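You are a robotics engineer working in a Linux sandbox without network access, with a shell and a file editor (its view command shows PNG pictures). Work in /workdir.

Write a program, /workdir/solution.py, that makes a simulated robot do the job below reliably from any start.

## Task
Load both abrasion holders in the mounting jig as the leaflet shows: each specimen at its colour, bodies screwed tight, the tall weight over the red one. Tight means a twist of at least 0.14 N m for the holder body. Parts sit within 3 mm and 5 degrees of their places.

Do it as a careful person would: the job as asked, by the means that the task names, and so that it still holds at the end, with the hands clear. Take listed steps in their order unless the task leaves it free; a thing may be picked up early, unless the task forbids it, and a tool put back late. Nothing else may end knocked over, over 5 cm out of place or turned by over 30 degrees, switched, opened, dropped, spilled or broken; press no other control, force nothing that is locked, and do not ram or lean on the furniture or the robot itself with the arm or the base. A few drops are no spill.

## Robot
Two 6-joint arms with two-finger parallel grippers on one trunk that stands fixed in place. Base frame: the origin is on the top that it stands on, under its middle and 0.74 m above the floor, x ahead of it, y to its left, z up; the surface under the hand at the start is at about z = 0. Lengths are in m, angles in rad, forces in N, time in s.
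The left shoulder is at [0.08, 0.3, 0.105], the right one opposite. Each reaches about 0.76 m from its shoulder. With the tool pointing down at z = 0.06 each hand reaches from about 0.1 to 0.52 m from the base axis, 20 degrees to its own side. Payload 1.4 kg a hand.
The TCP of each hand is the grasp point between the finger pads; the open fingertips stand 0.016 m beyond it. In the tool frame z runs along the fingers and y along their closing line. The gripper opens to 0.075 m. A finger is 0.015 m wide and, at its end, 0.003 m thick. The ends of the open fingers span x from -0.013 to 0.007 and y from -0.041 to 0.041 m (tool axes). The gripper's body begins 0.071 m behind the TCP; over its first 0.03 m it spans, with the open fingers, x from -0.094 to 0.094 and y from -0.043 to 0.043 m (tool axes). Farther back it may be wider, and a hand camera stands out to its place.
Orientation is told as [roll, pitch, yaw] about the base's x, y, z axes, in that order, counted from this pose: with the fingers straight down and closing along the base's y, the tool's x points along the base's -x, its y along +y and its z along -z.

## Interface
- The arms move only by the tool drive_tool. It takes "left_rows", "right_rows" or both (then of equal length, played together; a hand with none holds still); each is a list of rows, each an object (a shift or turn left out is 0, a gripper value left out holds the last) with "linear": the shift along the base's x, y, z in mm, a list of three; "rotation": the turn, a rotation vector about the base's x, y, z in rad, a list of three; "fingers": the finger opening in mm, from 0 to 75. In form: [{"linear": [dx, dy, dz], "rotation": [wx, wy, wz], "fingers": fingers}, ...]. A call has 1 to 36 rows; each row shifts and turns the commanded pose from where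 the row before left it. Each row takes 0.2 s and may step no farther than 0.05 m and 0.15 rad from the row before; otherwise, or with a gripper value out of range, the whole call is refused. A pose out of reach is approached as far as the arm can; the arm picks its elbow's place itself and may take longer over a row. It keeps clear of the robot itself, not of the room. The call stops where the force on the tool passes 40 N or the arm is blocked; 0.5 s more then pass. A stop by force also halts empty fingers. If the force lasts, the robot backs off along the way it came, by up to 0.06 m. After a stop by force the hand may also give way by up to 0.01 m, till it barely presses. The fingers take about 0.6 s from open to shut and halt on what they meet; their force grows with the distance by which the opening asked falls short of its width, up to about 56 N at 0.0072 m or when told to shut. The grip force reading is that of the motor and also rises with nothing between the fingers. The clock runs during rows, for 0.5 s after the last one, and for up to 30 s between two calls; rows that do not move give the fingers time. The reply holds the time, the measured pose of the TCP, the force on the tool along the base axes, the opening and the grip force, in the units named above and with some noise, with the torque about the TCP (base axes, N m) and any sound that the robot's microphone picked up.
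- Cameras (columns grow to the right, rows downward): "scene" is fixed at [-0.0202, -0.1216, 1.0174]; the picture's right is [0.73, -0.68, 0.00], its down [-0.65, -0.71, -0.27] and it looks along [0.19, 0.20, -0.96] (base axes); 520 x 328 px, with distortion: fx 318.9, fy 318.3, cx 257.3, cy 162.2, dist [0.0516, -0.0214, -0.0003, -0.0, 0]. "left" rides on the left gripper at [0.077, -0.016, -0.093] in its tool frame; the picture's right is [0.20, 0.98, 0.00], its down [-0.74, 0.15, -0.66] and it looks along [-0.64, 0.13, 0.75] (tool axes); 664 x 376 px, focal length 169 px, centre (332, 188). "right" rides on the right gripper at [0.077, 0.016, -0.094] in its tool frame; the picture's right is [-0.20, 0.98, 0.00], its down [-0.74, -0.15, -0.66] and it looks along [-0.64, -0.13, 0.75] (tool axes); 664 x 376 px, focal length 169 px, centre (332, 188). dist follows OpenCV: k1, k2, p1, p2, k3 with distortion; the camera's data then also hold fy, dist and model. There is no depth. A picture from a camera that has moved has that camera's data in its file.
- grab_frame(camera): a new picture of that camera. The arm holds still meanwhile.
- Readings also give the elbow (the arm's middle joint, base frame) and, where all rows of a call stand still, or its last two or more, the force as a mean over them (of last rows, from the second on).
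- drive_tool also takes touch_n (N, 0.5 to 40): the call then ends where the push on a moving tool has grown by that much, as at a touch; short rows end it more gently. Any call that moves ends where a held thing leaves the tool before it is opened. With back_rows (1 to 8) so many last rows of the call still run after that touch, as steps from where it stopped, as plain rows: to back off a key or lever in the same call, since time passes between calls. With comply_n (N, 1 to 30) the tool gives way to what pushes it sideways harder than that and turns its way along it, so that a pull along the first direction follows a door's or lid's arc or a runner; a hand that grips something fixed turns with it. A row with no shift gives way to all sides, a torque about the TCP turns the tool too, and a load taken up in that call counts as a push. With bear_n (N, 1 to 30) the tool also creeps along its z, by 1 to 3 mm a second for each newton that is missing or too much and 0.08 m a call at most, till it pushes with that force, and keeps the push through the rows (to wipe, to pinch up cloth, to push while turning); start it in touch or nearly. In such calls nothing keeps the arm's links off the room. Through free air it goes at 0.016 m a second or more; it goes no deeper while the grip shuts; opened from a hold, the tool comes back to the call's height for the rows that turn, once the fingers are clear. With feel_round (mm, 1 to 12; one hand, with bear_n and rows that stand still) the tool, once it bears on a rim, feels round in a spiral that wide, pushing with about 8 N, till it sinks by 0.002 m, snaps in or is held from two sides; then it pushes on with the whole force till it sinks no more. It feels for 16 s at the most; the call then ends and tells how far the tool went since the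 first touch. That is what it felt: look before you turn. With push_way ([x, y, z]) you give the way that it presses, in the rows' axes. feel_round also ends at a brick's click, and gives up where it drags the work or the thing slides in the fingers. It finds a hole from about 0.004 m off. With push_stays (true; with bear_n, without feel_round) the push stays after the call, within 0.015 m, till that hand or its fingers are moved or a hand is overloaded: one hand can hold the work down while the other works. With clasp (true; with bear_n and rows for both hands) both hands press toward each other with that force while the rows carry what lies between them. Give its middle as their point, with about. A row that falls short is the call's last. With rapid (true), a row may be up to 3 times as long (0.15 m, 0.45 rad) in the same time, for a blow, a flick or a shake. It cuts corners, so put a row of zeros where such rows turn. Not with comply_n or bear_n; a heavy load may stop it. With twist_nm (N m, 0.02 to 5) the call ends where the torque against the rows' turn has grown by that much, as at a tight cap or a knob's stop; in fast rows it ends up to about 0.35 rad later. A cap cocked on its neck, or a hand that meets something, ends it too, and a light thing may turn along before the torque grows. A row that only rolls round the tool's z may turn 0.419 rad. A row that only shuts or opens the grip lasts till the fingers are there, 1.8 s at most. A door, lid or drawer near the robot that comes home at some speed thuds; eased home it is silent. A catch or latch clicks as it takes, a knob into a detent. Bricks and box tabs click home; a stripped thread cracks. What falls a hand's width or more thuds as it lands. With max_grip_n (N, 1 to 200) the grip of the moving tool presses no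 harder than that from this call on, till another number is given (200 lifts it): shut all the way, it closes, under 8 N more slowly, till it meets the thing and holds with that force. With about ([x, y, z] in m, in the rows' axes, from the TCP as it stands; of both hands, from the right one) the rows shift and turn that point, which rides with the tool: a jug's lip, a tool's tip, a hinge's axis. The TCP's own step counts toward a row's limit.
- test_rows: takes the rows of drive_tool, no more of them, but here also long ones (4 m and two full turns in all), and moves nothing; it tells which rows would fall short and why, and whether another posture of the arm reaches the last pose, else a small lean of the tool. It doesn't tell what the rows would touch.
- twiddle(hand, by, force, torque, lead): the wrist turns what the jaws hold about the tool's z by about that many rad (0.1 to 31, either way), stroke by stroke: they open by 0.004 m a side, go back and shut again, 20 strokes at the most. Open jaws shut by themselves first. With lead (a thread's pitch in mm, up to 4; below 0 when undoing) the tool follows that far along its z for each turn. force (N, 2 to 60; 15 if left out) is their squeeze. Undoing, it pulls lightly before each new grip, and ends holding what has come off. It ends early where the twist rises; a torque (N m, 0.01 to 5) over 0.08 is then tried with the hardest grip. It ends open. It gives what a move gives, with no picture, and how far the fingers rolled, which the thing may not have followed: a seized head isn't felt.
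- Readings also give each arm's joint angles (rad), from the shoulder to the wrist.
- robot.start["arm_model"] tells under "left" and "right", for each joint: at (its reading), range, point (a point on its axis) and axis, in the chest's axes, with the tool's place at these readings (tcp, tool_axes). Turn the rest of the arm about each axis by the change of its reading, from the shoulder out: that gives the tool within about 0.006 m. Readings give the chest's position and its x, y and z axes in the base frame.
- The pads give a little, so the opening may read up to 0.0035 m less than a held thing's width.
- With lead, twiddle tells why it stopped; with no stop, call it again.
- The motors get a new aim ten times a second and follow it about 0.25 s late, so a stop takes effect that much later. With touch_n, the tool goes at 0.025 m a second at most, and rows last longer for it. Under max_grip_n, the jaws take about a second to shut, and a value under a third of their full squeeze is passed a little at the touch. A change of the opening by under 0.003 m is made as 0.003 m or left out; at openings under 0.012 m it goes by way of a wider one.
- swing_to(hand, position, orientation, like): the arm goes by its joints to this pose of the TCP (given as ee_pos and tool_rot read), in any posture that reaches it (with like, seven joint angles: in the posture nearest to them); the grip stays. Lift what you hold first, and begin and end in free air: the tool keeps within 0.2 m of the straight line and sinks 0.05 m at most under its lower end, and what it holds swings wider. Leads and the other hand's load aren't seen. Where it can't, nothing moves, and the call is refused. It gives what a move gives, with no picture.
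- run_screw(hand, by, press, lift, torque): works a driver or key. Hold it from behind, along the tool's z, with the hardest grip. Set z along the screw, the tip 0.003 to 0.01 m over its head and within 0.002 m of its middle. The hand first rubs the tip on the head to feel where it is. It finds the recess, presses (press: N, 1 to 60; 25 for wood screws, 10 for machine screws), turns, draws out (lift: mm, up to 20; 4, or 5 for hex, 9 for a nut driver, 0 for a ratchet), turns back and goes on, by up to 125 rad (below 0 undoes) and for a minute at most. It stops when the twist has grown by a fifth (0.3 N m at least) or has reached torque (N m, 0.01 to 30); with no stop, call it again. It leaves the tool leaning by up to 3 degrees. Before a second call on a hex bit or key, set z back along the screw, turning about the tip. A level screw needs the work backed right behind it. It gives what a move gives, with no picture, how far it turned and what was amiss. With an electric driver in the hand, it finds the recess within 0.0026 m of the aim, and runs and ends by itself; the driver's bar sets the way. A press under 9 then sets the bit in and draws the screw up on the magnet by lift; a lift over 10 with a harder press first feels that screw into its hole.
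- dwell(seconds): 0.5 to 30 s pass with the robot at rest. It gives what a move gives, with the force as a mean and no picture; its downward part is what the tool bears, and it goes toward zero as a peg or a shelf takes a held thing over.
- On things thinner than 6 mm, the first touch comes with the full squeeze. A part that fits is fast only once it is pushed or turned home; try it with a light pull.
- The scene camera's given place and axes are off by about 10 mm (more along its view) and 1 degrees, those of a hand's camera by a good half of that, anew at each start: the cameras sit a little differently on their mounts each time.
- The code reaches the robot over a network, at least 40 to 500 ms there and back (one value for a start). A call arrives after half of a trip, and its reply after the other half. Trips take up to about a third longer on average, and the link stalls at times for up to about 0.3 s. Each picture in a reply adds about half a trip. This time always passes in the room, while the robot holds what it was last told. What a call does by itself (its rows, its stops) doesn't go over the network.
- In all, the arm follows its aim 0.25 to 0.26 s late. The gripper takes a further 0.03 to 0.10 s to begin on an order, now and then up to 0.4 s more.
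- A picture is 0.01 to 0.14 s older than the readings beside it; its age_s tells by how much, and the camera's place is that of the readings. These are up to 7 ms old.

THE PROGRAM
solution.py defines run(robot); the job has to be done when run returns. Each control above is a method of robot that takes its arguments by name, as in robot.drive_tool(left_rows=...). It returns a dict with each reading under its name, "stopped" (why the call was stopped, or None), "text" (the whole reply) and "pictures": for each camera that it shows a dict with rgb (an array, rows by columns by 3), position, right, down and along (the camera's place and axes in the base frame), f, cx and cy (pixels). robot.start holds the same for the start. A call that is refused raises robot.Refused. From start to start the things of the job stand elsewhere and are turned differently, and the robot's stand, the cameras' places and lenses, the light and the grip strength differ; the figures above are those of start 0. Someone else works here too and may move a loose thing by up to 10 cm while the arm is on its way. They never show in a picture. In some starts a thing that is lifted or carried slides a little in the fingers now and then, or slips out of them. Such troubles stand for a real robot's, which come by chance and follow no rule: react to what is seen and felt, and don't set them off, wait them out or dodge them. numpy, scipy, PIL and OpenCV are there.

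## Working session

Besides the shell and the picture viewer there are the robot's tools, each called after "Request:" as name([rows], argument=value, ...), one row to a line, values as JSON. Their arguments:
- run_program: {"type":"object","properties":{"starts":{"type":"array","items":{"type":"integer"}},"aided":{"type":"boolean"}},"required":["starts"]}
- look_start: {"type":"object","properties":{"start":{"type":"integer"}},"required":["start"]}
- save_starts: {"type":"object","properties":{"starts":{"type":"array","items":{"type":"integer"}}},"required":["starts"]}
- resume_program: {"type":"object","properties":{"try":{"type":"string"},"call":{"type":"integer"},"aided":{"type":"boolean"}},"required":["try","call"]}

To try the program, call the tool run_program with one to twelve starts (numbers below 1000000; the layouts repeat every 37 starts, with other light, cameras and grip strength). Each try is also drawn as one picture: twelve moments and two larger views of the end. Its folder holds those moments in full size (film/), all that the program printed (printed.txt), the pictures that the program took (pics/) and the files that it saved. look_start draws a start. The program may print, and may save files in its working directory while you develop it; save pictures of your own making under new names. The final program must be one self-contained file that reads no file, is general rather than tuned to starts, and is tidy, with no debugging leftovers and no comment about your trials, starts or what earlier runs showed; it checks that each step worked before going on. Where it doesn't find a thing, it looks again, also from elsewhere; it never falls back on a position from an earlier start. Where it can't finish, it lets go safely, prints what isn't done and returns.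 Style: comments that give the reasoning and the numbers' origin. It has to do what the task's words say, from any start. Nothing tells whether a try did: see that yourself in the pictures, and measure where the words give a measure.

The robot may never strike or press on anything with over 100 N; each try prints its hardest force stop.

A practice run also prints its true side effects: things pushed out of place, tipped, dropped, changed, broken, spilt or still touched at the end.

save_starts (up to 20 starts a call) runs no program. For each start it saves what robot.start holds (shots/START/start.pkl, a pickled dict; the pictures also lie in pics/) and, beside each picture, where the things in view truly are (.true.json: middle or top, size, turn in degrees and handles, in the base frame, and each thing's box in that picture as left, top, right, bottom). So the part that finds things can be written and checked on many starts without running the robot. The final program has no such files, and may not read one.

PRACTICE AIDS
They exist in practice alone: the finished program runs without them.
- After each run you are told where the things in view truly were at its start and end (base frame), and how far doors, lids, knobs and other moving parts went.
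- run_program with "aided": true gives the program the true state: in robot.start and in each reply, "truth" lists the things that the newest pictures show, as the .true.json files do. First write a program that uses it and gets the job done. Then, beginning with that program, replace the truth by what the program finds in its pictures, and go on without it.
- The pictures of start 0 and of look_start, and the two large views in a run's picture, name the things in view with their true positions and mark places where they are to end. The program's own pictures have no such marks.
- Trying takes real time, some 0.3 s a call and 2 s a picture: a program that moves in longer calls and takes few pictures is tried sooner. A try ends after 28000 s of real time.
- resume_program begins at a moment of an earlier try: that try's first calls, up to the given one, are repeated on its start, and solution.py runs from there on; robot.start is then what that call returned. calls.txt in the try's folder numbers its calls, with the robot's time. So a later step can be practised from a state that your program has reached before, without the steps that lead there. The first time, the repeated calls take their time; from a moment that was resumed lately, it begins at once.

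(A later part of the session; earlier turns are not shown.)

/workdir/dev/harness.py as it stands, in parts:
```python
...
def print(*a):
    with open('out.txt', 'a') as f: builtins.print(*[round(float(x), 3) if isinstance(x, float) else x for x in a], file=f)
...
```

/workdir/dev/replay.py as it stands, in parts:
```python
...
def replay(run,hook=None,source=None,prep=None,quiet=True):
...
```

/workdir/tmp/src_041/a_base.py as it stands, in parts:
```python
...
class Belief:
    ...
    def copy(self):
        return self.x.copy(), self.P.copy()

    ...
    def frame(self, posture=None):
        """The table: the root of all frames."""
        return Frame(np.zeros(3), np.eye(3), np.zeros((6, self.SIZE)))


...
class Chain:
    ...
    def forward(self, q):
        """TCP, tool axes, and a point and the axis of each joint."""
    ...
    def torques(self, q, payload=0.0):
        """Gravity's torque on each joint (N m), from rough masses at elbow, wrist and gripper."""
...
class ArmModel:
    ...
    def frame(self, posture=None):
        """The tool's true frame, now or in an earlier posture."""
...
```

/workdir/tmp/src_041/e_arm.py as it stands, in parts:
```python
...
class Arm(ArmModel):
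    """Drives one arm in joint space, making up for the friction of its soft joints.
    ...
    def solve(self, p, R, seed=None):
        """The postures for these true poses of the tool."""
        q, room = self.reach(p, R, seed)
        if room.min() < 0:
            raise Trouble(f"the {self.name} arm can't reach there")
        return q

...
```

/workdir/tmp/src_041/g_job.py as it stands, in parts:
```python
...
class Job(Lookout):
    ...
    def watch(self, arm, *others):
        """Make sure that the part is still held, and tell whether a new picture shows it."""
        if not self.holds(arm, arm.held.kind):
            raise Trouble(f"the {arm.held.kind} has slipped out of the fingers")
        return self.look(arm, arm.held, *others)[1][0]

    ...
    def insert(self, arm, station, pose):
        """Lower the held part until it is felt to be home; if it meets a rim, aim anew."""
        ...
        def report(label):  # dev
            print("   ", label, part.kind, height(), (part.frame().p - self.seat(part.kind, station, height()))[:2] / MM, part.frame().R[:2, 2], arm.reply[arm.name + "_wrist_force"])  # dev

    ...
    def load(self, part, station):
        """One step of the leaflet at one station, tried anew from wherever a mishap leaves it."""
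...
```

```bash
cd /workdir && cat dev/slides.py; cat dev/moves.py; cat dev/harness.py; cat dev/replay.py; ls runs | tr '\n' ' '; du -sh runs
```

```text
"""slides.py run...: true pose of each held part in the believed tool frame, picture by picture (mm, relative to the first)"""
import sys; sys.path.insert(0,'/workdir/dev'); from replay import *
NAMES={'ring':'ring','specimen':'specimen disc','foam':'foam','insert':'insert','body':'body','spindle':'spindle','low weight':'low','tall weight':'tall'}
def go(run):
    rows=[]; align={}
    def hook(G,v,t,good,n):
        tr=G.LAST.get('truth') or []
        f=t.frame(v.posture); c=f.p+f.R[:,2]*t.shape.corners[:,2].max()/2
        if t.kind not in NAMES or not hasattr(G,'JOB'): return
        x=min([x for x in tr if NAMES[t.kind] in x['name']],key=lambda x:np.linalg.norm(np.subtract(x['centre'],c)),default=None)
        if not x or t.parent not in G.JOB.arms: return
        tool=t.parent.frame(v.posture); own=(c-tool.p)@tool.R
        rows.append((t,n,own*1000,(np.array(x['centre'])-c)*1000,x['tilt']-np.degrees(np.arccos(min(1,f.R[2,2]))),good))
    replay(run,hook)
    last=None
    for t,n,own,e,tilt,good in rows:
        if t is not last: print('\n%s %-7s %d:'%(run[-6:],t.kind[:7],n),end=''); o0=own; e0=None; k=0
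        last=t; k+=1
        if k==2: e0=e
        if 1<k<7: print(' [%.1f|%.1f|%.0f%s]'%(np.linalg.norm(own-o0),np.linalg.norm(e-e0),tilt,'' if good else '!'),end='')
    print()
for run in sys.argv[1:]: go(run)
"""moves.py run name...: print when the truth of those things changes between pictures"""
import sys,pickle,numpy as np
st,log=pickle.load(open('/workdir/runs/%s/log.pkl'%sys.argv[1],'rb'))
known=[]
for i,(n,k,r) in enumerate(log):
    if isinstance(r,dict):
        if r.get('stopped'): print(i+1,'STOP',r['stopped'])
        for a,b in r.items():
            if 'sound' in a or 'heard' in a or 'micro' in a: print(i+1,a,b)
        for t in r.get('truth') or []:
            if any(a in t['name'] for a in sys.argv[2:]):
                key=(t['name'],tuple(t['centre']),t['yaw'],t.get('tilt'))
                if key not in known: known.append(key); print(i+1,*key)
_run = run
LOG, OFFSET, LIVE = [], 0, None
import builtins
np.set_printoptions(precision=3, suppress=True, linewidth=200)
def print(*a):
    with open('out.txt', 'a') as f: builtins.print(*[round(float(x), 3) if isinstance(x, float) else x for x in a], file=f)
def _pk():
    import pickle, sys, types
    m = types.ModuleType(__name__); m.__dict__.update(globals()); sys.modules.setdefault(__name__, m)
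    for k, v in globals().items():
        if isinstance(v, type): setattr(sys.modules[__name__], k, v)
    return pickle
def checkpoint(job, label=''):
    pickle = _pk()
    class P(pickle.Pickler):
        def persistent_id(self, o):
            if o is LIVE: return 'robot'
            if isinstance(o, Shape): return ('shape', [k for k, v in SHAPES.items() if v is o][0])
            if isinstance(o, dict) and ('pictures' in o or 'stopped' in o): return ('reply', {k: v for k, v in o.items() if k not in ('pictures', 'truth')}.items().__iter__().__reduce__()[1][0])
            if isinstance(o, View): return 'none'
    n = len(LOG) + OFFSET
    P(open('ck_%d.pkl' % n, 'wb')).dump(job); print('== ck', n, label)
def restore(run, n):
    global OFFSET
    pickle = _pk(); OFFSET = n
    class U(pickle.Unpickler):
        def find_class(self, m, k): return globals()[k] if k in globals() and not m.startswith(('numpy', 'scipy', 'builtins')) else super().find_class(m, k)
        def persistent_load(self, p): return LIVE if p == 'robot' else None if p == 'none' else SHAPES[p[1]] if p[0] == 'shape' else dict(p[1])
    job = U(open('/workdir/runs/%s/ck_%d.pkl' % (run, n), 'rb')).load()
    for t in job.scene.things() + job.scene.loose:
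        if not hasattr(t, 'colour'): t.colour = 'yellow' if t.kind == 'foam' else job.scene.colours[job.scene.board][job.scene.specimens.index(t)] if t.kind == 'specimen' else None
        if not hasattr(t, 'rack'): t.rack = (t.parent, t.p) if t.parent is job.scene.board else None
    return job
def truth(*names):
    for n, k, r in LOG[::-1]:
        if n == 'grab_frame':
            for t in r.get('truth') or []:
                if any(a in t['name'] for a in names): print('      TRUE', t['name'], {k: v for k, v in t.items() if k not in ('name', 'box', 'size', 'handles', 'boxes')})
            return
def run(robot):
    import pickle, time, traceback
    global LIVE
    log = LOG
    def slim(r):
        r = dict(r)
        if r.get('pictures'):
            r['pictures'] = {c: {**P, 'rgb': cv2.imencode('.png', P['rgb'])[1]} for c, P in r['pictures'].items()}
        return r
    class Logged:
        start, Refused = robot.start, robot.Refused
        def __getattr__(self, name):
            def call(**k):
                try:
                    r = getattr(robot, name)(**k)
                except robot.Refused as e:
                    log.append((name, k, str(e))); raise
                log.append((name, k, slim(r))); return r
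            return call
    t0 = time.time(); LIVE = Logged()
    try:
        _run(LIVE)
    except BaseException:
        print(traceback.format_exc()); builtins.print(traceback.format_exc()[-200:])
    pickle.dump((slim(robot.start), log), open('log.pkl', 'wb'))
    builtins.print('calls', len(log), 'pictures', sum(n == 'grab_frame' for n, _, _ in log), 'real %.0fs cpu %.0fs' % (time.time() - t0, time.process_time()))
"""replay(run, hook, source): run a logged try offline. hook(G, view, thing, good, n) is called after each locate."""
import sys,os,pickle,types,numpy as np,cv2
sys.path[:0]=['/workdir/tmp']; from mont import mont
np.set_printoptions(precision=3,suppress=True,linewidth=200)
class End(BaseException): pass
def load(run):
    st,log=pickle.load(open('/workdir/runs/%s/log.pkl'%run,'rb')); return fat(st),log
def fat(r):
    r=dict(r)
    if r.get('pictures'): r['pictures']={c:{**P,'rgb':cv2.imdecode(P['rgb'],1)} for c,P in r['pictures'].items()}
    return r
def module(source):
    m=types.ModuleType('sol'); sys.modules['sol']=m; exec(compile(open(source).read(),source,'exec'),m.__dict__); return m
def replay(run,hook=None,source=None,prep=None,quiet=True):
    st,log=load(run); G=module(source or '/workdir/runs/%s/solution.py'%run); G.N=0
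    class R:
        start=st
        class Refused(Exception): pass
        def __getattr__(s,name):
            def call(**k):
                if G.N>=len(log) or log[G.N][0]!=name: raise End('log ends at %d'%G.N)
                r=log[G.N][2]; G.N+=1
                if isinstance(r,str): raise R.Refused(r)
                G.LAST=r=fat(r); G.LOG.append((name,k,r)); return r
            return call
    if hook:
        old=G.Scene.locate
        def locate(s,view,thing,*a,**k):
            good=old(s,view,thing,*a,**k); G.SCENE=s; hook(G,view,thing,good,G.N); return good
        G.Scene.locate=locate
    G.checkpoint=lambda job,*a: setattr(G,'JOB',job); G.print=(lambda *a:None) if quiet else print
    if prep: prep(G)
    G.LIVE=R()
    try: G._run(G.LIVE)
    except End as e: print(e)
    except Exception as e: print('ended with',repr(e))
    return G
def crop(v,things,others=(),half=40,k=5,gam=0.7,label='',draw=True):
    t=things[0]; c=v.camera(); f=t.frame(v.posture); mid=f.p+f.R@(t.shape.corners.max(0)+t.shape.corners.min(0))/2
    u=v.project((mid-c.p)@c.R).clip(0,v.size-1).astype(int)
    im=np.pad((255*(v.image.clip(0,255)/255)**gam).astype('u1'),((half,half),(half,half),(0,0)))[u[1]:u[1]+2*half,u[0]:u[0]+2*half]
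    im=cv2.resize(im,None,fx=k,fy=k,interpolation=cv2.INTER_CUBIC)
    for t,col in zip(things if draw else [],[(255,0,255),(0,255,255),(255,255,0),(0,255,0)]*4):
        P,_=v.edges(t,t.frame(v.posture),c,others)
        for p in v.project(P)-u+half: cv2.circle(im,tuple(np.round(((p+.5)*k-.5)*16).astype(int)),20,col,-1,cv2.LINE_AA,4)
    im=np.ascontiguousarray(im[::-1,::-1]); cv2.putText(im,label,(3,14),0,0.45,(255,0,0),1,cv2.LINE_AA); return im
002_start1 004_start0 005_start0 006_start0 007_start0 008_start0 008_start1 008_start11 008_start15 008_start16 008_start21 008_start23 008_start24 008_start25 008_start29 008_start35 008_start9 009_start4 009_start7 010_start0 011_start0 012_start0 013_start0 014_start0 015_start0 016_start0 017_start0 018_start0 019_start0 020_start0 021_start0 022_start1 022_start10 022_start11 022_start3 022_start4 022_start5 022_start6 022_start7 022_start8 022_start9 023_start0 023_start1 023_start4 023_start7 024_start11 024_start12 024_start13 024_start14 024_start15 024_start16 024_start17 024_start18 024_start3 024_start5 024_start6 024_start9 025_start9 026_start9 027_start9 028_start9 029_start9 030_start9 031_start6 032_start11 032_start15 032_start21 032_start24 032_start32 032_start43 033_start11 034_start11 035_start11 036_start11 037_start11 038_start11 039_start11 040_start19 040_start20 040_start22 040_start26 040_start27 040_start28 041_start30 041_start31 041_start33 041_start34 041_start36 041_start49 5.9G	runs
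```

```bash
cd /workdir && cat > dev/stats.py <<'E'
"""stats.py run...: real slips (hand height, the part's true pose afterwards) and things moved by someone"""
import sys,pickle,numpy as np,os
for run in sys.argv[1:]:
    f='/workdir/runs/%s/log.pkl'%run
    if not os.path.exists(f): continue
    st,log=pickle.load(open(f,'rb'))
    grip={'left':None,'right':None}; seen=[]; hands=[]; out=[]; watch=None
    for t in st.get('truth') or []: seen.append((t['name'],np.array(t['centre']),0))
    for i,(n,k,r) in enumerate(log):
        if not isinstance(r,dict): continue
        if n=='drive_tool':
            for a in grip:
                if a+'_rows' not in k: continue
                w=r[a+'_gripper_width']; p=np.array(r[a+'_ee_pos']); fg=k[a+'_rows'][0].get('fingers')
                if p[2]<0.13: hands.append((i,p))
                if fg is not None: grip[a]=(i,p,w,r['clock']) if fg==0 and w>0.008 else None
                elif grip[a] and (w<grip[a][2]-0.005 or 'left the tool' in (r['stopped'] or '')):
                    g=grip[a]; out.append('  SLIP call %d (+%d, %.1fs) w=%.0f rise %.0f side %.0f rows %d %s'%(i+1,i-g[0],r['clock']-g[3],g[2]*1000,(p-g[1])[2]*1000,np.linalg.norm((p-g[1])[:2])*1000,len(k[a+'_rows']),(r['stopped'] or '')[:18])); grip[a]=None; watch=(i,p)
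        for t in r.get('truth') or []:
            c=np.array(t['centre'])
            if not any(m==t['name'] and np.linalg.norm(c-d)<0.012 for m,d,_ in seen):
                near=min([np.linalg.norm((p-c)[:2]) for j,p in hands[-12:]],default=9)
                if watch and i-watch[0]<14 and near<0.1: out.append('     after %d %s %s tilt %s'%(i+1,t['name'],c,t.get('tilt')))
                elif near>0.03 and c[2]<0.06 and sum(m==t['name'] for m,_,_ in seen)>=(2 if 'holder' in t['name'] or 'foam' in t['name'] else 1): out.append('  MOVED %d %s %s tilt %s'%(i+1,t['name'],c,t.get('tilt')))
                seen.append((t['name'],c,i))
    print(run,len(log)); print('\n'.join(out[:14])) if out else 0
E
python dev/stats.py $(ls runs | grep -E "^(022|023|024|032|040|041)")
```

```text
022_start1 95
022_start11 76
022_start3 375
022_start4 538
  SLIP call 223 (+1, 2.3s) w=36 rise 29 side 7 rows 5 
     after 223 foam disc [0.442 0.134 0.049] tilt 2
     after 225 foam disc [ 0.34  -0.145  0.041] tilt 2
022_start5 541
  SLIP call 136 (+1, 2.5s) w=34 rise 14 side 27 rows 6 
  MOVED 537 holder spindle [0.451 0.067 0.009] tilt 88
  MOVED 538 holder spindle [0.481 0.099 0.009] tilt 90
022_start6 75
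022_start7 238
  SLIP call 238 (+20, 35.3s) w=35 rise 18 side 294 rows 4 stopped in row 4 (
022_start9 41
023_start0 678
  MOVED 533 holder spindle [0.243 0.325 0.009] tilt 90
  MOVED 534 holder spindle [0.264 0.414 0.009] tilt 90
023_start1 598
  SLIP call 206 (+3, 6.4s) w=34 rise 26 side 243 rows 21 stopped in row 19 
     after 206 foam disc [0.339 0.165 0.017] tilt 0
023_start4 784
  MOVED 724 holder spindle [0.057 0.058 0.009] tilt 90
023_start7 837
  SLIP call 63 (+1, 2.0s) w=49 rise 27 side 3 rows 7 
     after 63 holder ring [0.299 0.228 0.033] tilt 0
     after 65 holder ring [ 0.342 -0.036  0.045] tilt 4
     after 69 holder ring [ 0.338 -0.032  0.031] tilt 3
  MOVED 79 holder insert [ 0.208 -0.033  0.01 ] tilt 0
024_start17 846
  SLIP call 301 (+1, 2.4s) w=14 rise 30 side 2 rows 7 stopped in row 7 (
  MOVED 793 holder spindle [ 0.106 -0.164  0.009] tilt 90
024_start18 664
024_start3 1096
024_start5 661
024_start6 97
024_start9 108
032_start11 742
032_start15 779
  MOVED 273 foam disc [0.28  0.01  0.042] tilt 2
  MOVED 467 holder spindle [0.414 0.184 0.058] tilt 0
  MOVED 695 low loading weight [ 0.209 -0.079  0.04 ] tilt 0
032_start21 727
  MOVED 251 holder insert [0.333 0.312 0.01 ] tilt 0
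032_start24 713
032_start32 690
  MOVED 248 holder insert [0.173 0.12  0.01 ] tilt 0
032_start43 777
  MOVED 106 holder ring [0.067 0.152 0.038] tilt 1
  MOVED 319 foam disc [ 0.337 -0.045  0.053] tilt 1
  MOVED 321 foam disc [ 0.339 -0.044  0.037] tilt 3
  MOVED 337 foam disc [ 0.34  -0.045  0.017] tilt 0
040_start19 780
  MOVED 101 holder ring [0.166 0.022 0.008] tilt 0
040_start20 730
040_start22 728
040_start26 799
  SLIP call 231 (+1, 2.2s) w=35 rise 23 side 2 rows 5 stopped in row 5 (
  SLIP call 496 (+1, 2.4s) w=23 rise 38 side 1 rows 7 stopped in row 7 (
  SLIP call 529 (+1, 2.3s) w=23 rise 40 side 1 rows 7 stopped in row 6 (
     after 529 holder body [ 0.318 -0.121  0.024] tilt 0
040_start27 825
  SLIP call 560 (+1, 2.1s) w=23 rise 35 side 1 rows 7 stopped in row 6 (
  MOVED 578 holder body [ 0.466 -0.391  0.024] tilt 0
040_start28 740
  MOVED 364 tall loading weight [ 0.301 -0.36   0.016] tilt 0
041_start30 842
  SLIP call 104 (+4, 6.3s) w=44 rise 64 side 41 rows 17 stopped in row 5 (
  SLIP call 718 (+1, 2.3s) w=17 rise 35 side 0 rows 7 
041_start31 723
041_start33 809
041_start34 742
041_start36 686
041_start49 743
```

```bash
cd /workdir && cat > dev/lags.py <<'E'
"""lags.py run first last: per drive call the joints' motion, aim - q, droop and band (mrad)"""
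import sys; sys.path.insert(0,'/workdir/dev'); from replay import *
run,first,last=sys.argv[1],int(sys.argv[2]),int(sys.argv[3])
def prep(G):
    old=G.Arm.drive
    def drive(s,aims,*a,**k):
        q=s.posture.q
        old(s,aims,*a,**k)
        if G.N>last: raise End()
        f=lambda v:' '.join('%4.0f'%(x*1000) for x in v)
        if G.N>=first: print(G.N,sys._getframe(2).f_code.co_name[:7].ljust(7),'dq',f((s.posture.q-q).clip(-.999,.999)),'| lag',f(s.aim-s.posture.q),'| dr',f(s.droop[1:3]),'bd',f(s.band[1:3]),'F',s.reply[s.name+'_wrist_force'],'z%.1f'%(s.frame().p[2]*1000))
    G.Arm.drive=drive
replay(run,prep=prep)
E
python dev/lags.py 040_start27 72 134
```

```text
73 travel  dq  740  883 -999  345  -91 -245 | lag    1    4   -6  -32   -7   -4 | dr   -3   -3 bd   12   10 F [-5.0, 8.1, -2.5] z61.8
75 line_up dq   -3   -3   75  -87   -5    1 | lag   -1  -38   19  -28   -5   -5 | dr   -4    1 bd   12    9 F [5.6, -9.7, 0.5] z43.2
77 settle  dq   -0  -11   12    1   13   -0 | lag   -1  -33    3    5   13   -5 | dr  -13    6 bd   14   10 F [5.9, -10.5, 0.1] z44.6
78 settle  dq    0   -0   -0   -1    2    0 | lag   -1  -40    4  -30   11   -7 | dr  -14    6 bd   14   10 F [1.0, -2.4, -2.9] z44.8
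79 settle  dq    1  -10    2  -10    2    1 | lag   -1  -36    2  -21    8   -8 | dr  -17    6 bd   17   10 F [4.3, -7.6, -0.1] z50.0
80 settle  dq   -0    2   -4    5   -2   -0 | lag   -1  -37    6    4   -5   -8 | dr  -16    6 bd   17   10 F [3.1, -6.4, -1.5] z50.3
81 settle  dq   -2   -0    2    6   -2    0 | lag    0  -37    5    5   -4   15 | dr  -16    6 bd   17   10 F [4.4, -6.9, -1.3] z49.8
83 press   dq    2    5   -2    3   -2    1 | lag   -1   16    5    4   -4   14 | dr  -16    6 bd   17   10 F [-1.9, 2.5, 0.5] z48.7
84 press   dq    0   -1    3   -2    1    3 | lag   -2   20    2    6   -5   11 | dr  -16    6 bd   17   10 F [0.2, 0.1, 2.5] z48.6
85 press   dq   -0   10   -1    1   -0   -0 | lag   -1   15    4    5   -5   12 | dr  -16    6 bd   17   10 F [-2.6, 3.4, 0.7] z44.5
86 wring   dq   -0   -3   18  -31  -16   -0 | lag    9  -18   14  -14   16   10 | dr  -16    6 bd   17   10 F [2.8, -3.2, -0.6] z41.1
87 line_up dq   -5   -5  -25   31    5   -3 | lag    0  -33  -11   10   11   -7 | dr  -16    6 bd   17   10 F [1.4, -0.7, -2.7] z48.3
89 settle  dq    0    0   -2    3   -0    0 | lag    1  -34   -9   12   11  -10 | dr  -15    4 bd   16   12 F [3.2, -4.7, -2.2] z49.1
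90 settle  dq   -0    1   -4   14   -1   -5 | lag    1  -35   -5    2   13   -8 | dr  -15    4 bd   16   12 F [1.1, -2.0, -2.3] z49.3
91 settle  dq    0   -1    1   -2    2    0 | lag    1  -35   -6  -24   10   -9 | dr  -15    4 bd   16   12 F [0.4, 2.4, -4.2] z49.4
92 settle  dq   -2   -3    5  -13   -1    3 | lag    2  -32  -10  -14   11   16 | dr  -15    4 bd   16   12 F [2.0, -3.9, -1.9] z50.0
93 settle  dq    0   -0   -1    1   -3    5 | lag    2  -32  -10    7   -6   11 | dr  -15    4 bd   16   12 F [2.8, -4.0, -2.0] z50.2
94 settle  dq    1    0   -1    1   -0   -5 | lag    1  -32   -9    9   -5   -7 | dr  -15    4 bd   16   12 F [4.0, -6.0, -1.4] z50.3
96 settle  dq   -1    1   -0    6   -3    0 | lag    2  -32   -9    8   -5   -6 | dr  -15    4 bd   16   12 F [0.2, -1.3, -2.4] z50.1
98 press   dq   -0    2    2    0   -1    0 | lag    2   21  -10    9   -5   -7 | dr  -15    4 bd   16   12 F [-2.2, 2.6, -0.7] z49.2
99 press   dq   -1    3   -5    6   -3   -2 | lag    3   18   -6    4   -3   -5 | dr  -15    4 bd   16   12 F [-2.8, 4.5, -0.8] z49.3
100 press   dq   -0   -1    5   -1    0    1 | lag    3   27  -11    5   -3   -6 | dr  -15    4 bd   16   12 F [-0.6, 0.8, 1.4] z48.5
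101 wring   dq    9   23  -16   10    1    3 | lag    6  -19    7  -15   16   11 | dr  -15    4 bd   16   12 F [3.7, -4.7, 1.4] z42.1
102 line_up dq   -3   -1  -29   25    2   -8 | lag    3    3  -19    8   14   -4 | dr  -15    4 bd   16   12 F [-4.6, 6.5, -3.7] z49.8
104 settle  dq   -1    1   -6    1    1    4 | lag    3    2  -13  -24   21   15 | dr  -13    1 bd   18   15 F [-4.9, 7.2, -3.7] z51.3
105 settle  dq    1    0   -1   -4   12    1 | lag    2    6  -12  -20   14   14 | dr  -13    1 bd   18   15 F [-4.1, 6.6, -1.5] z51.6
106 settle  dq   -1   -0    1   -7   -3    4 | lag    3   11  -13  -12   -6   10 | dr  -12    1 bd   19   15 F [-4.7, 8.4, -2.6] z51.8
107 settle  dq   -2    1   -1    7   -6   -6 | lag    4   13  -12    9   -2   -4 | dr  -10    1 bd   21   15 F [-4.1, 7.5, -1.6] z51.2
108 settle  dq    2    1   -1    7    7   -1 | lag    2   15  -11    4   11   -4 | dr   -8    1 bd   23   15 F [-5.1, 9.2, -2.7] z50.7
109 settle  dq   -1    3   -1  -13   -0    7 | lag    3   15  -10  -11   11   13 | dr   -7    1 bd   24   15 F [-1.2, 2.3, 0.5] z49.8
110 settle  dq   -1   -0    1    7   -2   -2 | lag    4   15  -11    6   13   14 | dr   -7    1 bd   24   15 F [-6.2, 9.3, -2.7] z49.4
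112 settle  dq    2    1   -3    3   -2    5 | lag    2   14   -9    6   -4   10 | dr   -7    1 bd   24   15 F [-2.7, 5.6, -1.5] z49.6
113 settle  dq   -0    1   -0    8   -0   -1 | lag    2   13   -8    1   -4   10 | dr   -7    1 bd   24   15 F [-6.2, 11.5, -3.1] z49.0
114 settle  dq   -1    5  -10    3   -2    1 | lag    3    8    1  -22   -2   10 | dr   -7    1 bd   24   15 F [-6.1, 10.6, -4.0] z49.3
116 press   dq    1   15   -2   -9   -2    2 | lag    2   22    0  -10   -2    9 | dr   -7    1 bd   24   15 F [-0.5, 0.6, 1.8] z42.5
117 press   dq    1    1    3   -2    0    1 | lag    1   29   -3   -8   -3    8 | dr   -7    1 bd   24   15 F [-0.3, 1.5, 4.1] z41.4
118 press   dq   -2    1    0   -1   -2    0 | lag    3   42   -3   -7   -1    8 | dr   -7    1 bd   24   15 F [-0.7, 2.2, 5.6] z41.0
119 wring   dq    3  -25   48  -54   -9  -10 | lag    8   -8    9    2   16   13 | dr   -7    1 bd   24   15 F [4.8, -6.7, 2.3] z40.5
120 line_up dq   -4   -7  -23   50    2   -3 | lag    4  -36  -15    4   14   -4 | dr   -7    1 bd   24   15 F [-0.8, -0.9, -4.0] z48.2
122 settle  dq   -0   -1   -0    1   -2   -1 | lag    5  -34  -17    5   20   -3 | dr   -8    1 bd   25   15 F [0.4, -1.0, -3.4] z48.5
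123 settle  dq   -1   -2    2   -1    2    1 | lag    6  -33  -19    8   21   -4 | dr   -8    1 bd   25   15 F [-0.3, -0.4, -5.1] z48.9
124 settle  dq    1    2   -5    4    2   -1 | lag    5  -35  -14    5   21   -3 | dr   -8    1 bd   25   15 F [0.5, -2.2, -4.4] z49.5
126 settle  dq   -0   -4    0    2    1    3 | lag    4  -30  -16    7   17   14 | dr   -8    1 bd   25   15 F [4.4, -5.8, -0.8] z50.8
128 settle  dq    0    4   -2    3   -6    4 | lag    4   16  -16    7   -2    9 | dr   -8    1 bd   25   15 F [-2.0, 2.8, -0.7] z50.6
129 settle  dq    0   -0    1   -1    0    0 | lag    3   19  -17   10   -2    9 | dr   -7    1 bd   25   15 F [-2.3, 3.2, -0.3] z50.5
130 settle  dq   -1   -2    5   -0   -0   -1 | lag    4   24  -22   12   -2   -5 | dr   -6    1 bd   27   15 F [-6.1, 8.8, -2.7] z49.7
132 press   dq    3   24   -3    3   -2    0 | lag    1   24  -15    9   -2   -4 | dr   -4    1 bd   29   15 F [-4.2, 6.6, -0.4] z40.1
133 press   dq   -1   12   -8    3   -1    0 | lag    2   26   -7    6   -1   -4 | dr   -4    1 bd   29   15 F [-4.4, 8.2, 0.8] z36.5
134 let_go  dq    2   -2   -1    0    2    1 | lag    6   -2    2   -2    7    3 | dr   -4    1 bd   29   15 F [3.6, -5.2, 2.1] z37.1
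```

```bash
cd /workdir && python dev/lags.py 041_start30 190 216
```

```text
191 pick    dq    0    1    2   -1    2    4 | lag    4   13   13   -9   -1   26 | dr   -7   -4 bd   21   20 F [2.8, 0.2, 4.4] z32.8
192 lift    dq   -1  -43  -77   99    1    1 | lag    5  -15  -15   20   -2   25 | dr   -7   -4 bd   21   20 F [0.1, 0.2, -3.2] z62.5
195 travel  dq  756  346 -471  129  -14 -256 | lag    9   28  -28   -5  -11    8 | dr   -0    1 bd   20   19 F [-4.4, 4.2, -0.9] z60.9
197 line_up dq    5    1   53  -41    4    7 | lag   12   33    0   -7    2   28 | dr    4   -4 bd   21   20 F [0.6, 1.0, 2.7] z48.2
199 settle  dq    1    5   -1   -8    2    4 | lag   11   28    1  -14    1   24 | dr    7  -10 bd   23   15 F [0.2, 0.6, 2.8] z46.5
200 settle  dq   -0   -0    1   -1   -0   -0 | lag   12   28    0  -17    1   24 | dr    7  -10 bd   23   15 F [0.0, 0.0, 4.0] z46.4
201 settle  dq   -0   -1    1   -1   -0   -0 | lag   12   29   -0  -20    1   24 | dr    7  -10 bd   23   15 F [3.3, -2.1, 5.4] z46.4
202 settle  dq    1   -0    0   -1    2    1 | lag   11   29   -1  -22   -1   24 | dr    7  -10 bd   23   15 F [2.8, -2.2, 6.2] z46.3
203 settle  dq   -0   -0    0   -0    0   -0 | lag   11   29   -1  -22   -1   24 | dr    7  -10 bd   23   15 F [2.4, -2.2, 6.0] z46.3
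204 settle  dq    0    0    0    0    0    0 | lag   11   29   -1  -22   -1   24 | dr    7  -10 bd   23   15 F [1.9, -1.3, 6.0] z46.3
205 settle  dq    0    0    0    0    0    0 | lag   11   29   -1  -22   -1   24 | dr    7  -10 bd   23   15 F [2.9, -2.6, 5.0] z46.3
206 settle  dq    0    0    0    0    0    0 | lag   11   29   -1  -22   -1   24 | dr    7  -10 bd   23   15 F [3.6, -2.0, 6.6] z46.3
207 settle  dq    0   -0    0   -0    0    0 | lag   11   29   -1  -22   -1   23 | dr    7  -10 bd   23   15 F [2.5, -1.8, 5.6] z46.2
208 settle  dq    0    0   -0    0   -0    0 | lag   11   29   -1  -22   -1   23 | dr    7  -10 bd   23   15 F [2.8, -1.9, 5.9] z46.2
209 settle  dq   -3   -2    1    1    1   -1 | lag    9    9  -10    7   -6   18 | dr    7  -10 bd   23   15 F [4.0, -4.3, 2.3] z46.4
210 recover dq   -1   -0    0   -0   -0   -1 | lag    7    7  -10    8   -5   18 | dr    7  -10 bd   23   15 F [4.0, -3.7, 1.2] z46.4
211 lift    dq   -2  -29  -95  127    0    0 | lag    8   -5  -43   26   -6   17 | dr    7  -10 bd   23   15 F [0.3, -0.9, -3.6] z80.9
214 travel  dq  -43   33   64  -87   -6  484 | lag  -10   15    0   -1   -8    9 | dr   13  -19 bd   22   17 F [-0.3, -0.2, 2.5] z53.2
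216 line_up dq   -4   13   -3  -14   -4   -1 | lag  -10   18    7   -9  -11  -12 | dr    3  -19 bd   20   17 F [-1.4, 0.4, 2.1] z49.1
```

```bash
cd /workdir && mkdir -p tmp/fr && cat > dev/fric.py <<'E'
"""fric.py run: collect all drive calls (aims, readings) -> tmp/fr/run.pkl"""
import sys; sys.path.insert(0,'/workdir/dev'); from replay import *
run=sys.argv[1]; rows=[]
def prep(G):
    old=G.Arm.drive
    def drive(s,aims,*a,**k):
        q,aim=s.posture.q,s.aim.copy(); f=sys._getframe(1); loc=f.f_locals
        old(s,aims,*a,**k)
        rows.append(dict(n=G.N,arm=s.name,who=sys._getframe(2).f_code.co_name,free=loc.get('free'),q0=q,q=s.posture.q,aim0=aim,aims=np.array(aims),aim=s.aim.copy(),
            goal=loc.get('start'),way=loc.get('way'),pay=s.posture.payload,tq=s.chain.torques(s.posture.q,s.posture.payload),tq0=s.chain.torques(s.posture.q),droop=s.droop.copy(),band=s.band.copy(),rest=a[0] if a else k.get('rest',2),
            M=np.cross(*(lambda p,R,pts,ax:(ax,p-pts))(*s.chain.forward(s.posture.q))).T))
    G.Arm.drive=drive
replay(run,prep=prep); pickle.dump(rows,open('tmp/fr/%s.pkl'%run,'wb')); print(run,len(rows))
E
export OMP_NUM_THREADS=1 OPENBLAS_NUM_THREADS=1; time (ls runs | grep -E "^(040|041)" | xargs -P2 -n1 python dev/fric.py)
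```

```text
DONE
040_start20 484
DONE
040_start19 513
DONE
040_start22 485
DONE
040_start26 508
DONE
040_start27 541
DONE
040_start28 481
DONE
041_start31 474
DONE
041_start30 548
DONE
041_start33 548
DONE
041_start34 488
DONE
041_start36 447
DONE
041_start49 488
real	9m37.434s
user	18m27.986s
sys	0m7.493s
```

```bash
cd /workdir && cat > tmp/f1.py <<'E'
import pickle,glob,numpy as np
np.set_printoptions(precision=1,suppress=True,linewidth=200)
ST=np.array([80,80,80,10,10,10.])
data={}
for f in sorted(glob.glob('tmp/fr/*.pkl')):
    for r in pickle.load(open(f,'rb')):
        if r['free'] and r['way'] is not None: data.setdefault((f[7:-4],r['arm']),[]).append(r)
for j in range(6):
    print('joint',j,'  [droop0, droop/tq, band0, band/|tq|] rms(model) rms(now)')
    for key,rows in data.items():
        X=[];Y=[];N=[]
        for r in rows:
            w=r['way'][j]; 
            if w and abs(r['q'][j]-r['q0'][j])>0.012 and len(r['aims'])>0 and r['rest']>=3:
                lag=r['aim'][j]-r['q'][j]+(r['tq'][j]-r['tq0'][j])/ST[j]
                X.append([1,r['tq'][j],w,w*abs(r['tq'][j])]); Y.append(lag*1000); N.append((r['goal'][j]-r['q'][j])*1000)
        if len(Y)<25: continue
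        X,Y=np.array(X),np.array(Y); c=np.linalg.solve(X.T@X+np.diag([0,.01,0,.01]),X.T@Y)
        print('  ',key[0][4:],key[1][0],len(Y),c,'%.1f %.1f'%(np.std(Y-X@c),np.sqrt(np.mean(np.square(N)))),'tq %.1f..%.1f'%(X[:,1].min(),X[:,1].max()))
E
python tmp/f1.py | awk 'NR%2==1 || /joint/' | head -90
```

```text
joint 0   [droop0, droop/tq, band0, band/|tq|] rms(model) rms(now)
   start28 r 26 [-0.3  0.   3.1  0. ] 3.8 4.4 tq 0.0..0.0
joint 1   [droop0, droop/tq, band0, band/|tq|] rms(model) rms(now)
   start19 r 58 [-7.3  0.8  8.1  1.3] 5.2 7.3 tq 2.0..10.9
   start20 r 61 [-1.7  0.2  2.9  1.7] 5.3 7.0 tq 1.4..11.7
   start22 r 40 [ 6.9 -0.8  6.9  1.5] 5.5 6.2 tq 2.0..11.2
   start26 r 30 [-5.7  0.1  1.1  2.1] 8.9 9.5 tq 2.0..11.4
   start28 r 101 [-1.2 -0.3  4.5  1.9] 4.8 7.8 tq 2.1..12.1
   start30 r 41 [ 0.4 -0.3  3.4  1.9] 5.9 8.7 tq 2.0..11.4
   start31 r 44 [ 0.3 -0.3  5.5  1.9] 5.8 9.1 tq 1.4..11.2
   start33 r 47 [ 4.5 -1.   6.6  1.7] 5.4 8.5 tq 1.7..11.2
   start34 r 49 [-3.2 -0.2  5.1  1.6] 5.2 7.7 tq 2.1..11.2
   start36 r 61 [-0.  -0.1  0.7  2.2] 4.6 8.2 tq 2.0..11.5
   start49 r 66 [-2.  -1.   4.   1.9] 7.5 9.5 tq 2.1..12.1
joint 2   [droop0, droop/tq, band0, band/|tq|] rms(model) rms(now)
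   start19 l 58 [ 38.9  -9.6 -15.1   6. ] 7.3 8.5 tq 4.4..5.3
   start20 l 53 [-19.8   4.8 -23.2   7. ] 6.7 7.9 tq 4.4..5.3
   start22 l 69 [-60.8  12.1   6.7   1.4] 6.2 7.7 tq 4.3..5.2
   start26 l 95 [-25.9   4.3  21.8  -1.9] 13.4 9.7 tq 4.2..6.5
   start27 l 28 [-26.4   5.8  -1.2   2.8] 9.0 9.9 tq 4.5..5.2
   start28 r 115 [30.9 -7.6 -9.7  4.7] 8.1 9.4 tq 4.3..6.2
   start30 r 46 [-18.7   3.3  -8.5   4.7] 8.4 10.3 tq 4.3..6.4
   start31 r 52 [ 25.7  -5.8 -20.8   7.2] 8.4 9.2 tq 4.2..6.2
   start33 r 46 [-49.2   9.8 -18.7   6.9] 8.1 10.4 tq 4.4..6.2
   start34 r 52 [-2.2 -0.2 -4.4  3.7] 7.7 8.7 tq 4.4..6.3
   start36 r 69 [ 44.4 -11.6  -8.8   5. ] 10.1 9.8 tq 4.2..6.1
   start49 r 59 [36.7 -8.1 -1.4  3.1] 9.3 11.4 tq 4.2..6.2
joint 3   [droop0, droop/tq, band0, band/|tq|] rms(model) rms(now)
   start19 l 57 [ 1.1  2.1  9.  11.8] 5.4 5.7 tq -0.1..0.5
   start20 l 57 [-3.2 -7.3  5.7 10.6] 4.9 6.0 tq -0.1..0.5
   start22 l 71 [  0.8 -15.3   7.7  10.9] 4.3 5.8 tq -0.1..0.5
   start26 l 99 [  0.9 -12.7   7.8   8.2] 6.5 5.8 tq -0.2..0.6
   start27 l 29 [  8.1 -31.7  22.1 -24.7] 6.1 7.4 tq -0.1..0.5
   start28 r 114 [ 1.6  0.5  8.9 10. ] 5.0 6.1 tq -0.1..0.6
   start30 r 47 [-0.5 -6.2  9.1 10.6] 6.3 8.0 tq -0.1..0.7
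   start31 r 52 [-2.8 12.7  8.4  8.8] 5.9 7.5 tq -0.1..0.5
   start33 r 53 [ 0.1 -3.4  5.3 15.3] 7.3 8.7 tq -0.1..0.6
   start34 r 50 [ 2.5 -9.7  8.9  6.1] 5.8 6.8 tq -0.1..0.5
   start36 r 66 [ 3.1  6.8  7.9 13.8] 6.2 7.4 tq -0.2..0.5
   start49 r 64 [ 2.2 10.9 11.9  0. ] 7.4 6.8 tq -0.1..0.4
joint 4   [droop0, droop/tq, band0, band/|tq|] rms(model) rms(now)
   start27 r 27 [ 0.8 -9.1 11.2  7.8] 2.0 2.7 tq -0.2..0.0
joint 5   [droop0, droop/tq, band0, band/|tq|] rms(model) rms(now)
   start19 r 29 [ 3.7 -7.8  8.5  0. ] 4.6 4.3 tq -0.0..0.0
   start26 l 27 [ 3.5 -0.3  9.5  1.7] 6.3 6.8 tq -0.0..0.0
   start27 r 52 [ 1.6  6.1  7.9 -1.3] 3.2 4.6 tq -0.0..0.0
   start30 l 43 [  1.7 -10.7   9.4  14. ] 7.8 6.1 tq -0.0..0.0
   start34 l 26 [-0.9  0.4  6.5  1.5] 5.3 6.8 tq -0.0..0.0
   start36 r 26 [-0.3 -4.2  8.2  5.2] 7.1 7.8 tq -0.0..0.0
```

```bash
cd /workdir && cat > tmp/f2.py <<'E'
exec(open('tmp/f1.py').read().split('for j in range(6)')[0])
for j in range(6):
  for lo,hi,name in ((0.05,9,'long'),(0.012,0.05,'mid'),(0.003,0.012,'short'),(-1,0.0012,'stuck')):
    X=[];Y=[];K=[];N=[]
    for k,(key,rows) in enumerate(data.items()):
        for r in rows:
            w=r['way'][j]; d=(r['q'][j]-r['q0'][j])*w
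            if w and lo<d<hi and r['rest']>=3 and (name!='stuck' or abs(r['goal'][j]-r['q0'][j])>0.002):
                lag=r['aim'][j]-r['q'][j]+(r['tq'][j]-r['tq0'][j])/ST[j]
                X.append([1,r['tq'][j],w,w*abs(r['tq'][j])]); Y.append(lag*1000); K.append(k); N.append((r['goal'][j]-r['q'][j])*1000*w)
    X,Y,K=np.array(X),np.array(Y),np.array(K); c=np.linalg.solve(X.T@X+np.diag([0,.1,0,.1]),X.T@Y); res=Y-X@c
    E=np.eye(len(data))[K]; Z=np.c_[E,E*(X[:,2:]@c[2:])[:,None]]; d=np.linalg.solve(Z.T@Z+np.diag([3]*len(data)+[300]*len(data)),Z.T@res)
    print(j,name,len(Y),c,'rms pooled %.1f per-run %.1f now %.1f (bias %.1f)'%(res.std(),(res-Z@d).std(),np.sqrt(np.mean(np.square(N))),np.mean(N)),'sd droop %.1f scale %.2f'%(d[:len(data)].std(),d[len(data):].std()))
E
python tmp/f2.py
```

```text
0 long 391 [0.4 0.  4.3 0. ] rms pooled 4.8 per-run 4.4 now 5.0 (bias -0.8) sd droop 1.1 scale 0.21
0 mid 43 [0.5 0.  5.3 0. ] rms pooled 2.5 per-run 2.1 now 4.2 (bias -1.5) sd droop 0.5 scale 0.04
0 short 434 [0.2 0.  4.5 0. ] rms pooled 4.2 per-run 3.5 now 3.3 (bias -0.8) sd droop 1.8 scale 0.13
0 stuck 52 [-0.7  0.   7.4  0. ] rms pooled 2.8 per-run 2.1 now 4.0 (bias 3.4) sd droop 0.8 scale 0.05
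1 long 462 [ 1.3 -0.6  5.   1.8] rms pooled 6.7 per-run 5.9 now 8.7 (bias -0.5) sd droop 2.0 scale 0.12
1 mid 702 [-0.7 -0.2  3.2  2. ] rms pooled 5.6 per-run 5.0 now 7.0 (bias -2.0) sd droop 1.8 scale 0.07
1 short 604 [-0.5 -0.2  6.5  1.6] rms pooled 5.7 per-run 5.1 now 5.6 (bias 1.6) sd droop 1.8 scale 0.07
1 stuck 375 [-3.8  0.   6.6  1.5] rms pooled 6.9 per-run 6.1 now 8.4 (bias 0.4) sd droop 2.5 scale 0.08
2 long 906 [ 6.1 -2.2 -2.4  3.2] rms pooled 10.2 per-run 9.4 now 10.2 (bias 0.0) sd droop 3.5 scale 0.11
2 mid 513 [ 1.1 -1.   9.   0.6] rms pooled 8.7 per-run 7.7 now 7.7 (bias -0.7) sd droop 3.0 scale 0.20
2 short 249 [ 25.9  -6.2 -19.4   7. ] rms pooled 7.8 per-run 6.6 now 5.9 (bias 1.3) sd droop 2.8 scale 0.15
2 stuck 163 [-24.5   4.5 -26.3   8.9] rms pooled 6.9 per-run 5.6 now 8.1 (bias 3.3) sd droop 2.3 scale 0.16
3 long 882 [ 1.  -1.7  8.7 11.5] rms pooled 6.6 per-run 5.9 now 6.9 (bias 0.6) sd droop 2.4 scale 0.13
3 mid 534 [-0.  -2.7  7.8 10. ] rms pooled 6.1 per-run 5.5 now 6.0 (bias -1.0) sd droop 1.9 scale 0.17
3 short 675 [ 0.9 -2.5  9.1  3.7] rms pooled 6.4 per-run 5.4 now 3.9 (bias -1.1) sd droop 2.9 scale 0.14
3 stuck 337 [ 2.2 -6.3 12.8  5.6] rms pooled 7.7 per-run 6.3 now 6.7 (bias 3.1) sd droop 2.8 scale 0.18
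4 long 73 [-0.7 -5.2 10.4  4.2] rms pooled 3.8 per-run 2.7 now 3.9 (bias 0.7) sd droop 0.8 scale 0.10
4 mid 229 [ 1.3  9.6  6.8 19.6] rms pooled 6.1 per-run 5.6 now 7.5 (bias -3.4) sd droop 1.7 scale 0.14
4 short 658 [-0.  -9.6  8.8 12. ] rms pooled 3.9 per-run 3.2 now 3.1 (bias -0.5) sd droop 1.8 scale 0.12
4 stuck 184 [ -0.    5.1  11.4 -11. ] rms pooled 4.0 per-run 3.1 now 5.0 (bias 3.7) sd droop 1.3 scale 0.12
5 long 254 [ 0.6  0.9 10.   0.5] rms pooled 5.0 per-run 4.2 now 4.5 (bias 0.7) sd droop 1.5 scale 0.13
5 mid 419 [ 0.6 11.   7.8  8.7] rms pooled 5.8 per-run 5.3 now 6.2 (bias -2.4) sd droop 1.8 scale 0.14
5 short 848 [ 0.1 14.1  8.9  6.5] rms pooled 4.7 per-run 4.0 now 3.4 (bias -1.0) sd droop 1.8 scale 0.14
5 stuck 163 [ 0.1  2.9 11.   0.7] rms pooled 5.1 per-run 4.1 now 5.0 (bias 4.2) sd droop 1.8 scale 0.09
```

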